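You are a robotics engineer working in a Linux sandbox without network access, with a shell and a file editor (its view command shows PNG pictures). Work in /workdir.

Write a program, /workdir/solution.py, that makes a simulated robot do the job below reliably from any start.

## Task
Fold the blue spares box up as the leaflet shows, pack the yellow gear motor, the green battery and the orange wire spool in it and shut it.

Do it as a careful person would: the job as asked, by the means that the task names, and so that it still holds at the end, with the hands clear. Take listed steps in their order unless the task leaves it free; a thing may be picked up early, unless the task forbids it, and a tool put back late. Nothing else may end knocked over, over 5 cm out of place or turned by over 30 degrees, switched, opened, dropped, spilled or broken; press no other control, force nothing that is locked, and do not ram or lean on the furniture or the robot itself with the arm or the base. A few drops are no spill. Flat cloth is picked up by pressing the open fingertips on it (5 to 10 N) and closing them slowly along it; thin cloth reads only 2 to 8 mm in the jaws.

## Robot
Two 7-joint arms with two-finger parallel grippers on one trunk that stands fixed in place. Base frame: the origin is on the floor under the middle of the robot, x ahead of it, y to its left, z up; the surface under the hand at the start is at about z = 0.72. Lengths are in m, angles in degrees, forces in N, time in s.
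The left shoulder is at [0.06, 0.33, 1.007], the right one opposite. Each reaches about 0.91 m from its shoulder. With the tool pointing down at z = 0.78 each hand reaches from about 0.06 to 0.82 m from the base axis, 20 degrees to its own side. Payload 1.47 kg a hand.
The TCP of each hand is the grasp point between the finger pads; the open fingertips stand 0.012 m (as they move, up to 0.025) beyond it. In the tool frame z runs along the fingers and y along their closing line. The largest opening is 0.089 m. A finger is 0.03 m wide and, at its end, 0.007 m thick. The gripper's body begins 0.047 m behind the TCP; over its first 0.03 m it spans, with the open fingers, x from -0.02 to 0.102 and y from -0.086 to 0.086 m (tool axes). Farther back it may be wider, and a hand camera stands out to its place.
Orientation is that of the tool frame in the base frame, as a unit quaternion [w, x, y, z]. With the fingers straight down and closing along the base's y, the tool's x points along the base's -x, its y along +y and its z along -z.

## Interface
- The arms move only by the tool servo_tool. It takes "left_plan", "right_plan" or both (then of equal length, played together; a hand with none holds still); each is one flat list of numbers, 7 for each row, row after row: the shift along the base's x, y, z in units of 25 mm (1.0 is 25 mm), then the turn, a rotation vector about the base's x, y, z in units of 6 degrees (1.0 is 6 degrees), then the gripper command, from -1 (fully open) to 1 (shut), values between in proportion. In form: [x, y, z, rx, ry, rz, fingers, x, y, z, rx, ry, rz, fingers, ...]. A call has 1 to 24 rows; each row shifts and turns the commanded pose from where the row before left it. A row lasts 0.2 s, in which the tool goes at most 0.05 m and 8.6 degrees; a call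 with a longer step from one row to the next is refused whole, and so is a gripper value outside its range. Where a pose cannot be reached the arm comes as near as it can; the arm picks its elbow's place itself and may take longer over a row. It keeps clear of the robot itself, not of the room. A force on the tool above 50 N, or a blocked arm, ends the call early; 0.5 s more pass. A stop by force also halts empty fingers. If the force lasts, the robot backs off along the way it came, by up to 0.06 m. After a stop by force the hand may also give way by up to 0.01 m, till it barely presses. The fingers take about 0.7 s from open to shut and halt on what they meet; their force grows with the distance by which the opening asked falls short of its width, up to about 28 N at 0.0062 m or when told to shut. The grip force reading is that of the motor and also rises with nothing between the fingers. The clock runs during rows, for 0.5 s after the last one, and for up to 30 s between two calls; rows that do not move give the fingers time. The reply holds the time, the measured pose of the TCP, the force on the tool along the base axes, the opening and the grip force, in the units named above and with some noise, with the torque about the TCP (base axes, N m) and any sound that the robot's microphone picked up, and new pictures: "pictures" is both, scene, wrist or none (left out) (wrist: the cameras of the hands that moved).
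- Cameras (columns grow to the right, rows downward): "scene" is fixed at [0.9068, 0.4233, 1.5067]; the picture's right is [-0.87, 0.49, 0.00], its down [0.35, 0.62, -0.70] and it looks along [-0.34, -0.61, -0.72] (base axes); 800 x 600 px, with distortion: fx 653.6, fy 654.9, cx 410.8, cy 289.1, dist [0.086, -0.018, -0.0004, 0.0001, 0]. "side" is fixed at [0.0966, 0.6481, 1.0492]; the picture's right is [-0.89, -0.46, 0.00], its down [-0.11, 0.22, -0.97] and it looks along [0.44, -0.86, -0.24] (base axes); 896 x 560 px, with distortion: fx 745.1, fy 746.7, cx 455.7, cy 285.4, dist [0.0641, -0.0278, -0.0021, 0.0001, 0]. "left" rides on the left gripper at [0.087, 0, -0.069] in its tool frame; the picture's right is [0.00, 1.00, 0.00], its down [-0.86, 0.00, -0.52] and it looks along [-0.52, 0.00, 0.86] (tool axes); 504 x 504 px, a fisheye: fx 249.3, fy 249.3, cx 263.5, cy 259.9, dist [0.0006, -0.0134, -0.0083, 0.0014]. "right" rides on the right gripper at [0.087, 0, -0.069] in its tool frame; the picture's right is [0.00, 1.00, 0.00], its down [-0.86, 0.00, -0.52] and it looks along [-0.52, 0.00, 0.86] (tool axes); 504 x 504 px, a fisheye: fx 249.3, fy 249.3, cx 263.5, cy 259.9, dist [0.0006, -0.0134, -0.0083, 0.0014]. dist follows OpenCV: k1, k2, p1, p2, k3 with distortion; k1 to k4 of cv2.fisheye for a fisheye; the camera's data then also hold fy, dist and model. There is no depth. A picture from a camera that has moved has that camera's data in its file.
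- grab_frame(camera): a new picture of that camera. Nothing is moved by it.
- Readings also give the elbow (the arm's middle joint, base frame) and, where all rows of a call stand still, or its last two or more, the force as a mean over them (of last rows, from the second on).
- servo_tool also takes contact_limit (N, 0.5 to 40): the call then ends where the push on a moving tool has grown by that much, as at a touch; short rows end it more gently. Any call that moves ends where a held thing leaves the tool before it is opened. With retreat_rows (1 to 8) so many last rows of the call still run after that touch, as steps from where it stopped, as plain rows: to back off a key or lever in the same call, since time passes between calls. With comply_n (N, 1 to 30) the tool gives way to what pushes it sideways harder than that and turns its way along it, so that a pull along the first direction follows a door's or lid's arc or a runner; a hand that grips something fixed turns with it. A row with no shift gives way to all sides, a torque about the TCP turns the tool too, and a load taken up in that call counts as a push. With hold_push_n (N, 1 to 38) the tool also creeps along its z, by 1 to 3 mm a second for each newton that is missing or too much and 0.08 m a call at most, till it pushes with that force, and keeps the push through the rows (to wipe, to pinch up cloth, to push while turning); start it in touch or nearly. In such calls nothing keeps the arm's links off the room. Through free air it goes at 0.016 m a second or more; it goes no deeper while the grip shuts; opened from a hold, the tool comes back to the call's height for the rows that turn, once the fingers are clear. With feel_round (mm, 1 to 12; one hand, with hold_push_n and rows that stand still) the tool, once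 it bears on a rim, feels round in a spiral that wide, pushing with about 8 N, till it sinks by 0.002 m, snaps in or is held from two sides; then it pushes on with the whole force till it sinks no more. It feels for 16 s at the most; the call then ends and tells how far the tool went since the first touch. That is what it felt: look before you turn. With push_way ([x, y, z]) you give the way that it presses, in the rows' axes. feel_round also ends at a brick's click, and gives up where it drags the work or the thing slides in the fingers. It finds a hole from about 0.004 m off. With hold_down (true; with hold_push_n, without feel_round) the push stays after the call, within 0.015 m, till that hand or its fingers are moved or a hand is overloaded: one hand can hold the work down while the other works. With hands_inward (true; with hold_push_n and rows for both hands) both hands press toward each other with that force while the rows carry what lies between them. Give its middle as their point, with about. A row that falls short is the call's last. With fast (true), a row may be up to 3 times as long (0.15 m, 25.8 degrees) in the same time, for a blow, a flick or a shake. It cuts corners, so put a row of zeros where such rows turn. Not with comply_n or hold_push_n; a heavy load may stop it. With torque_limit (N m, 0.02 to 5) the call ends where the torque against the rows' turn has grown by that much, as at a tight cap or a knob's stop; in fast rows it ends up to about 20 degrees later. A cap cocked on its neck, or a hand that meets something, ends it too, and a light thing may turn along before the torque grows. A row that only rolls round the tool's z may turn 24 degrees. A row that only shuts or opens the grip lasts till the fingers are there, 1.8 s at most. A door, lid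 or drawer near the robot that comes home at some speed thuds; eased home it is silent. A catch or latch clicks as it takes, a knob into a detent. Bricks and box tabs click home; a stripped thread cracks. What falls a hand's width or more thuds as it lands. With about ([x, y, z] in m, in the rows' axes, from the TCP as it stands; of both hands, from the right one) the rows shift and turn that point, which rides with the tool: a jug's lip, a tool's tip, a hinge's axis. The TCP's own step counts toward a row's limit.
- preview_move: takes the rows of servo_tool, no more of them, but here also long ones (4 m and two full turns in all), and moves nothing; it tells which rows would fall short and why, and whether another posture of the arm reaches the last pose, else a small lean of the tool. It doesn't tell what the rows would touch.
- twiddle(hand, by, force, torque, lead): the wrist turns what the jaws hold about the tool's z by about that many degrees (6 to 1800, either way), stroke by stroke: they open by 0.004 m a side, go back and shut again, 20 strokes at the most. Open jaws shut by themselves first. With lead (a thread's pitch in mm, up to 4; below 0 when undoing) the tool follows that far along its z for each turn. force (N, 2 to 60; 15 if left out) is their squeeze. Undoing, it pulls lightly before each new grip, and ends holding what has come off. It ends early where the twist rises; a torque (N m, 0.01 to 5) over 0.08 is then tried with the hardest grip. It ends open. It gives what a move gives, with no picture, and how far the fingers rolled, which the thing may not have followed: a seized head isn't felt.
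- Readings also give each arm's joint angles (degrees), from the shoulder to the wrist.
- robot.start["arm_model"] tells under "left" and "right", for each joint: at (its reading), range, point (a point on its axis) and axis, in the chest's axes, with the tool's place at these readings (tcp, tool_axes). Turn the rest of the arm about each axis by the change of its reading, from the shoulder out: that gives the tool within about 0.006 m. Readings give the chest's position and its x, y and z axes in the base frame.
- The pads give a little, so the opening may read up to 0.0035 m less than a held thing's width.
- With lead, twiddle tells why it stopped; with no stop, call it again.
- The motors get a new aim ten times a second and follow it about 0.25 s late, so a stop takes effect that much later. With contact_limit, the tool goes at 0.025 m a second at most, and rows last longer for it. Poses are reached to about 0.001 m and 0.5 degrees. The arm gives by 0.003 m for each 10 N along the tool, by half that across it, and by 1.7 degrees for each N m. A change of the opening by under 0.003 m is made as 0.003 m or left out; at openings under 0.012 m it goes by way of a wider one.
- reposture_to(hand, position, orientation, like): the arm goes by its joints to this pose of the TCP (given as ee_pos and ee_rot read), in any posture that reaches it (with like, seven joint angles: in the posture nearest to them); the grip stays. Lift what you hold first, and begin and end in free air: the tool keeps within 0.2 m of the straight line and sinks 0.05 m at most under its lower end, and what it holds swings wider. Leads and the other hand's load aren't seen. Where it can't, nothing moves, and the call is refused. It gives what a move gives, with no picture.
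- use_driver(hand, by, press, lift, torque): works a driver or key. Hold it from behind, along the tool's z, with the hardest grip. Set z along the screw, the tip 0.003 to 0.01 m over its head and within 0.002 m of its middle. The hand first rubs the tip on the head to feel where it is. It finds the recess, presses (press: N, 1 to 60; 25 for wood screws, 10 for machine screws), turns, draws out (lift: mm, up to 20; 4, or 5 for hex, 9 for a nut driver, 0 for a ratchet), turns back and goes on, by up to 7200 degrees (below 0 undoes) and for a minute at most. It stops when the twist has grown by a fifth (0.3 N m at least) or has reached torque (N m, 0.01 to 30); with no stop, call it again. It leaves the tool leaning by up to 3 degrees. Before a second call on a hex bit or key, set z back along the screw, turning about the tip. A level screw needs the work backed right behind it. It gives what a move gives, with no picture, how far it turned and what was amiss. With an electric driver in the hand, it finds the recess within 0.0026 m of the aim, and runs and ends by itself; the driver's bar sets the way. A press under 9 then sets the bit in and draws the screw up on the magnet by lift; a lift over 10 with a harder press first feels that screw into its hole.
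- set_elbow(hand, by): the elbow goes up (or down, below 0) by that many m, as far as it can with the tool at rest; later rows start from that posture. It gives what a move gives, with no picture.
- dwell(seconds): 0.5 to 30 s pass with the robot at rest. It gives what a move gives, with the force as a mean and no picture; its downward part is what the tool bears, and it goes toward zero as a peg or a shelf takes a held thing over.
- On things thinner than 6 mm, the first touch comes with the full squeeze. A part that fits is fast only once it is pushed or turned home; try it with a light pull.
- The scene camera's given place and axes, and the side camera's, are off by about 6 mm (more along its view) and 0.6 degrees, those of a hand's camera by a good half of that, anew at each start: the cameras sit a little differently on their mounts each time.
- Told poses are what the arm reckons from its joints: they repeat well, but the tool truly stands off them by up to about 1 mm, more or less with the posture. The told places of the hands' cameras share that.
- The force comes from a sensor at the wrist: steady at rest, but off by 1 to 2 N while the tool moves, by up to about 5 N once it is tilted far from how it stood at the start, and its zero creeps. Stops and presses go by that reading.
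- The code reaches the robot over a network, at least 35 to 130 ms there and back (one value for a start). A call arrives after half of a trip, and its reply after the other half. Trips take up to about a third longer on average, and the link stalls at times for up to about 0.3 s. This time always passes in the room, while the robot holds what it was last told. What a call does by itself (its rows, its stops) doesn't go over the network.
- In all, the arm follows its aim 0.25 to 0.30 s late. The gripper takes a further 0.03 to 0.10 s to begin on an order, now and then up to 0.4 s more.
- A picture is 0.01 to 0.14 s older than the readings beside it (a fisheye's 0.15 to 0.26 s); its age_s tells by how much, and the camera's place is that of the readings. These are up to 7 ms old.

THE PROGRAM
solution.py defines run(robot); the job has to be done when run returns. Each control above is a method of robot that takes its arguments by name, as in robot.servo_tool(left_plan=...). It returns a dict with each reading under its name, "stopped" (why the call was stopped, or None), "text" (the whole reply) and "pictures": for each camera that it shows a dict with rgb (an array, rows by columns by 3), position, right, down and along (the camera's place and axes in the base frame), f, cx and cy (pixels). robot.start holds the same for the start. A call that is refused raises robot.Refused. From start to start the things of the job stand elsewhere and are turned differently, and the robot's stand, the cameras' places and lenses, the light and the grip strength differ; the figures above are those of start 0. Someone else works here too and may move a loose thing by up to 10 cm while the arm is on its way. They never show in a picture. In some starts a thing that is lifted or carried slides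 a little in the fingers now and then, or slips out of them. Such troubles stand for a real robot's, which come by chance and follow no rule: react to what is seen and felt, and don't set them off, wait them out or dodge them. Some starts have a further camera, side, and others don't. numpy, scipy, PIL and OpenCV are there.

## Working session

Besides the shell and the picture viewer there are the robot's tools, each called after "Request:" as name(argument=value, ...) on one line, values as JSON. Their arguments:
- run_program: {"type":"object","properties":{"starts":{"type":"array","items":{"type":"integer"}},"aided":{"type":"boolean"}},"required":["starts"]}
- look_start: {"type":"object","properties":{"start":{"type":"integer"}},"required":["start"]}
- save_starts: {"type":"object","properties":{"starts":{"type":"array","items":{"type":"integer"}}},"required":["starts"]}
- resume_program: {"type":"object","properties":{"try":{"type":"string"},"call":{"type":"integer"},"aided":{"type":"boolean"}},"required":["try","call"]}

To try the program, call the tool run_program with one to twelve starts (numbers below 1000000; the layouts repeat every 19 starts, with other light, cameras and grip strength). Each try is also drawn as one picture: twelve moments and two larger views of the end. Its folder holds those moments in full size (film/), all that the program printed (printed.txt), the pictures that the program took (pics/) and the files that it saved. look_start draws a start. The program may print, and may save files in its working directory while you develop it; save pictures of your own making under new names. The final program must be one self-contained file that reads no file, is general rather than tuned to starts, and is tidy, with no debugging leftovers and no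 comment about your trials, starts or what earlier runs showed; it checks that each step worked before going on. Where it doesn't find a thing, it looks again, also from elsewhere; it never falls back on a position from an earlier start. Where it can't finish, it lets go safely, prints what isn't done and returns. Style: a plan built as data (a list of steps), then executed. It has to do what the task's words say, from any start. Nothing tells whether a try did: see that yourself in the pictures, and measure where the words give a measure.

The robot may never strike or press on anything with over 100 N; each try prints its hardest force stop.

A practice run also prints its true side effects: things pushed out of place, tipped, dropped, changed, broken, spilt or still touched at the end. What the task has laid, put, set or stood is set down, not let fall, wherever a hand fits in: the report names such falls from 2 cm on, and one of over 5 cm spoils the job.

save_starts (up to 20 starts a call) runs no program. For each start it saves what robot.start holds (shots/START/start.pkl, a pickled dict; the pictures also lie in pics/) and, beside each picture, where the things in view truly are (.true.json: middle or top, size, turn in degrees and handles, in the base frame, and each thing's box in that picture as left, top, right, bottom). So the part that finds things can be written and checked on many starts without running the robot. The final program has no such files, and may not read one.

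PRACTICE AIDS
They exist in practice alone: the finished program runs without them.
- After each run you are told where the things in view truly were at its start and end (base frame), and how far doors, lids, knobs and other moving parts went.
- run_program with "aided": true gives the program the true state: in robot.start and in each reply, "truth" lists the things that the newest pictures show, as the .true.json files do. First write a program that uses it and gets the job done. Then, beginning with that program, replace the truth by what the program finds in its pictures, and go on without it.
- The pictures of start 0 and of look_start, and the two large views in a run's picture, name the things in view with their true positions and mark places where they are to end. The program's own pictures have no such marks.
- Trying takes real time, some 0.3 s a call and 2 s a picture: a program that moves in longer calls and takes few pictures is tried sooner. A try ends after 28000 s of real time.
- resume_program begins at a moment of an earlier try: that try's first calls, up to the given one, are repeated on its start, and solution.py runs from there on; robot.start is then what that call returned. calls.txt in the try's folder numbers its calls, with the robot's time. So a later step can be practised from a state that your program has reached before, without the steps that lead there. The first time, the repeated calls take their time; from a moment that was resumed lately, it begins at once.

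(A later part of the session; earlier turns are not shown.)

```bash
cd /workdir; for s in $(seq 131 142); do echo "== $s: $(cat runs/070_start$s/printed.txt | tr '\n' '|')"; done; ls runs/070_start134/pics/*.png | tail -32 | xargs -n1 basename | tr '\n' ' '; tail -n 110 runs/070_start134/calls.txt | tr '\n' ';'
```

```text
== 131: 
== 132: 
== 133: 
== 134: pack the orange wire spool: the fingers did not shut on the orange wire spool|
== 135: 
== 136: 
== 137: 
== 138: 
== 139: 
== 140: 
== 141: 
== 142: 
700_right.png 706_right.png 714_scene.png 715_left.png 716_right.png 719_left.png 723_left.png 726_left.png 732_left.png 740_scene.png 741_left.png 742_right.png 745_left.png 749_right.png 752_right.png 761_scene.png 762_left.png 763_right.png 766_left.png 769_left.png 773_right.png 776_right.png 779_right.png 785_right.png 793_scene.png 794_left.png 795_right.png 798_left.png 801_right.png 834_scene.png 835_left.png 836_right.png 676 1168.1 s grab_frame;677 1169.5 s servo_tool;678 1171.9 s servo_tool;679 1173.9 s servo_tool;680 1175.5 s servo_tool;681 1179.1 s servo_tool;682 1179.2 s grab_frame;683 1180.2 s servo_tool;684 1185.0 s servo_tool;685 1186.4 s servo_tool;686 1188.7 s servo_tool;687 1191.3 s reposture_to;688 1192.7 s reposture_to;689 1193.8 s dwell;690 1193.8 s grab_frame;691 1193.9 s grab_frame;692 1194.0 s grab_frame;693 1196.2 s reposture_to;694 1197.0 s servo_tool;695 1197.1 s grab_frame;696 1201.0 s reposture_to;697 1202.4 s reposture_to;698 1203.2 s servo_tool;699 1203.2 s grab_frame;700 1206.1 s reposture_to;701 1207.7 s servo_tool;702 1207.8 s grab_frame;703 1209.1 s servo_tool;704 1211.5 s servo_tool;705 1213.5 s servo_tool;706 1215.1 s servo_tool;707 1217.3 s servo_tool;708 1219.3 s reposture_to;709 1220.6 s reposture_to;710 1221.7 s dwell;711 1221.7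 s grab_frame;712 1221.8 s grab_frame;713 1221.8 s grab_frame;714 1224.8 s reposture_to;715 1225.6 s servo_tool;716 1225.7 s grab_frame;717 1229.7 s reposture_to;718 1230.5 s servo_tool;719 1230.5 s grab_frame;720 1235.3 s reposture_to;721 1236.7 s reposture_to;722 1237.6 s servo_tool;723 1237.7 s grab_frame;724 1241.6 s reposture_to;725 1242.4 s servo_tool;726 1242.5 s grab_frame;727 1246.9 s reposture_to;728 1248.5 s servo_tool;729 1248.5 s grab_frame;730 1249.9 s servo_tool;731 1252.3 s servo_tool;732 1254.1 s servo_tool;733 1255.7 s servo_tool;734 1259.3 s servo_tool;735 1259.3 s grab_frame;736 1260.5 s servo_tool;737 1265.2 s servo_tool;738 1266.7 s servo_tool;739 1268.8 s servo_tool;740 1270.1 s reposture_to;741 1272.5 s reposture_to;742 1273.6 s dwell;743 1273.6 s grab_frame;744 1273.7 s grab_frame;745 1273.8 s grab_frame;746 1275.9 s reposture_to;747 1276.7 s servo_tool;748 1276.8 s grab_frame;749 1281.0 s reposture_to;750 1282.6 s servo_tool;751 1282.6 s grab_frame;752 1284.5 s servo_tool;753 1285.5 s servo_tool;754 1287.4 s servo_tool;755 1288.4 s servo_tool;756 1290.7 s reposture_to;757 1292.3 s servo_tool;758 1294.1 s servo_tool;759 1296.1 s servo_tool;760 1301.3 s servo_tool;761 1304.7 s servo_tool;762 1307.7 s servo_tool;763 1309.1 s servo_tool;764 1312.9 s servo_tool;765 1314.9 s servo_tool;766 1316.1 s servo_tool;767 1317.3 s servo_tool;768 1318.3 s servo_tool;769 1319.5 s servo_tool;770 1320.7 s servo_tool;771 1321.9 s servo_tool;772 1323.1 s servo_tool;773 1324.3 s servo_tool;774 1330.9 s dwell;775 1333.7 s servo_tool;776 1336.3 s servo_tool;777 1338.7 s servo_tool;778 1341.3 s servo_tool;779 1351.8 s dwell;780 1355.9 s reposture_to;781 1358.2 s reposture_to;782 1359.3 s dwell;783 1359.3 s grab_frame;784 1359.4 s grab_frame;785 1359.5 s grab_frame;
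```

View /workdir/runs/070_start134/film.png

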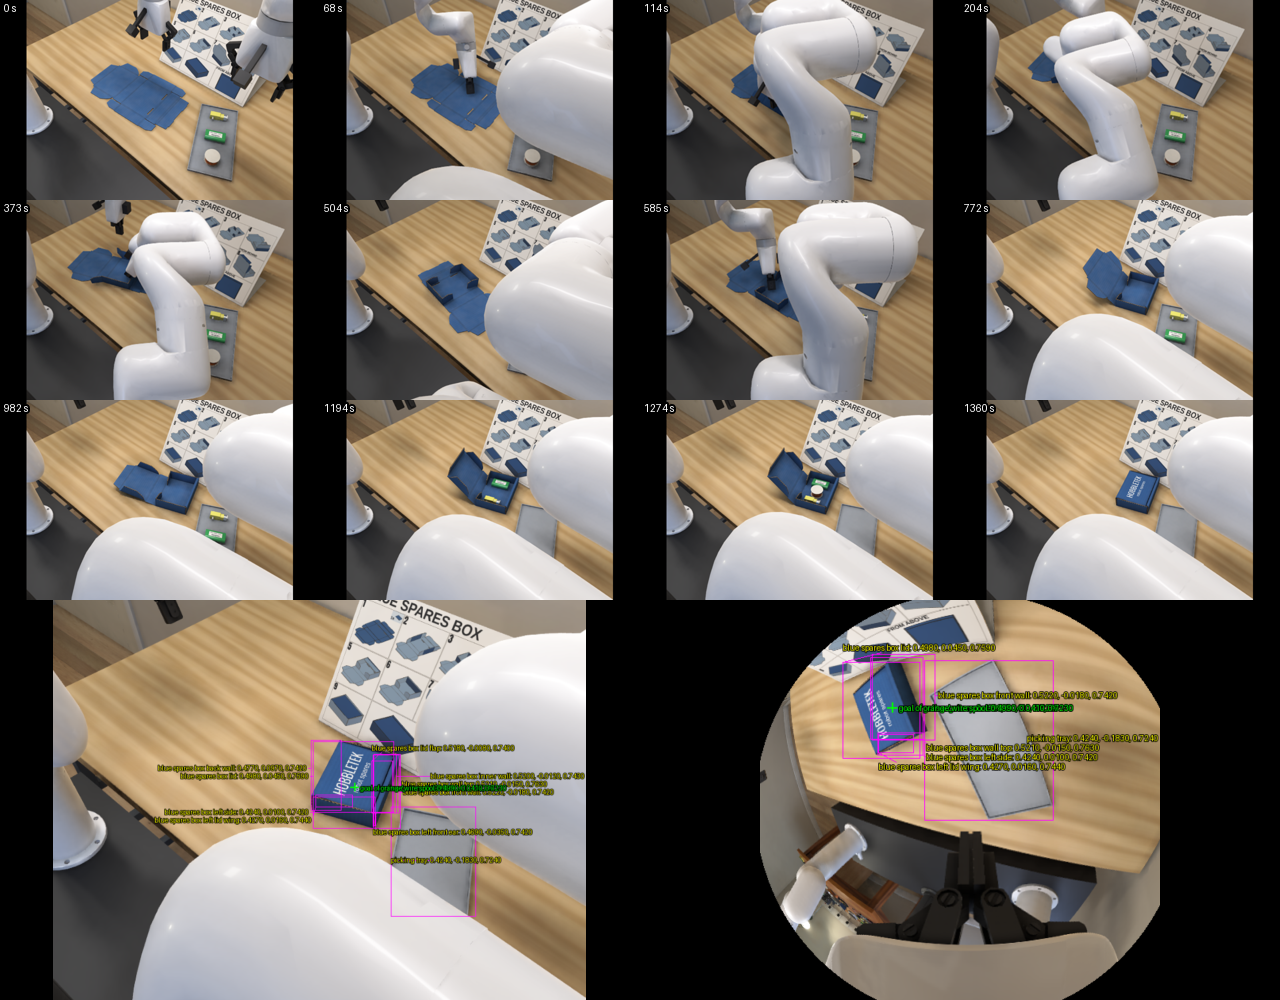

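```bash
cd /workdir && python3 - <<'E'
from PIL import Image, ImageDraw
p='runs/070_start134/pics/'
names=['749_right','752_right','773_right','779_right','798_left','801_right']
W=Image.new('RGB',(504*3,504*2))
for i,n in enumerate(names):
    im=Image.open(p+n+'.png').convert('RGB'); ImageDraw.Draw(im).text((5,5),n,fill=(255,0,0))
    W.paste(im,((i%3)*504,(i//3)*504))
W.save('tmp.png')
E
```

```text
(no output)
```

View /workdir/tmp.png

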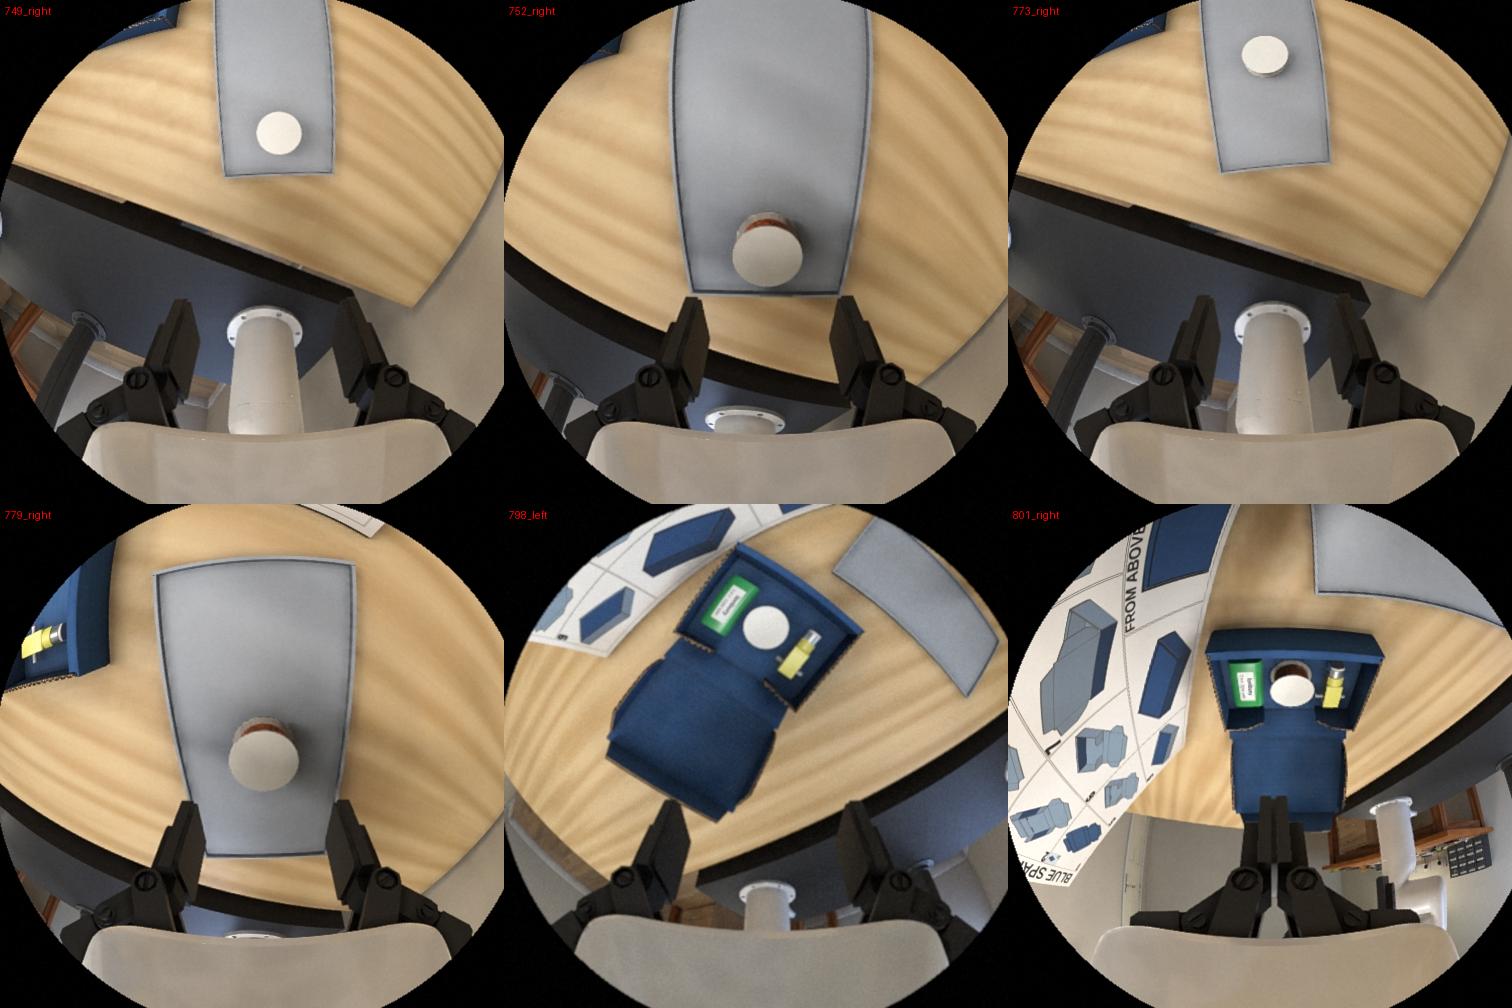

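```bash
cd /workdir && cmp solution.py runs/070_start142/solution.py && cmp solution.py runs/069_start119/solution.py && echo "solution.py is the tried file" && grep -c "truth\|pickle\|imwrite\|RESUME" solution.py
```

```text
solution.py is the tried file
0
```

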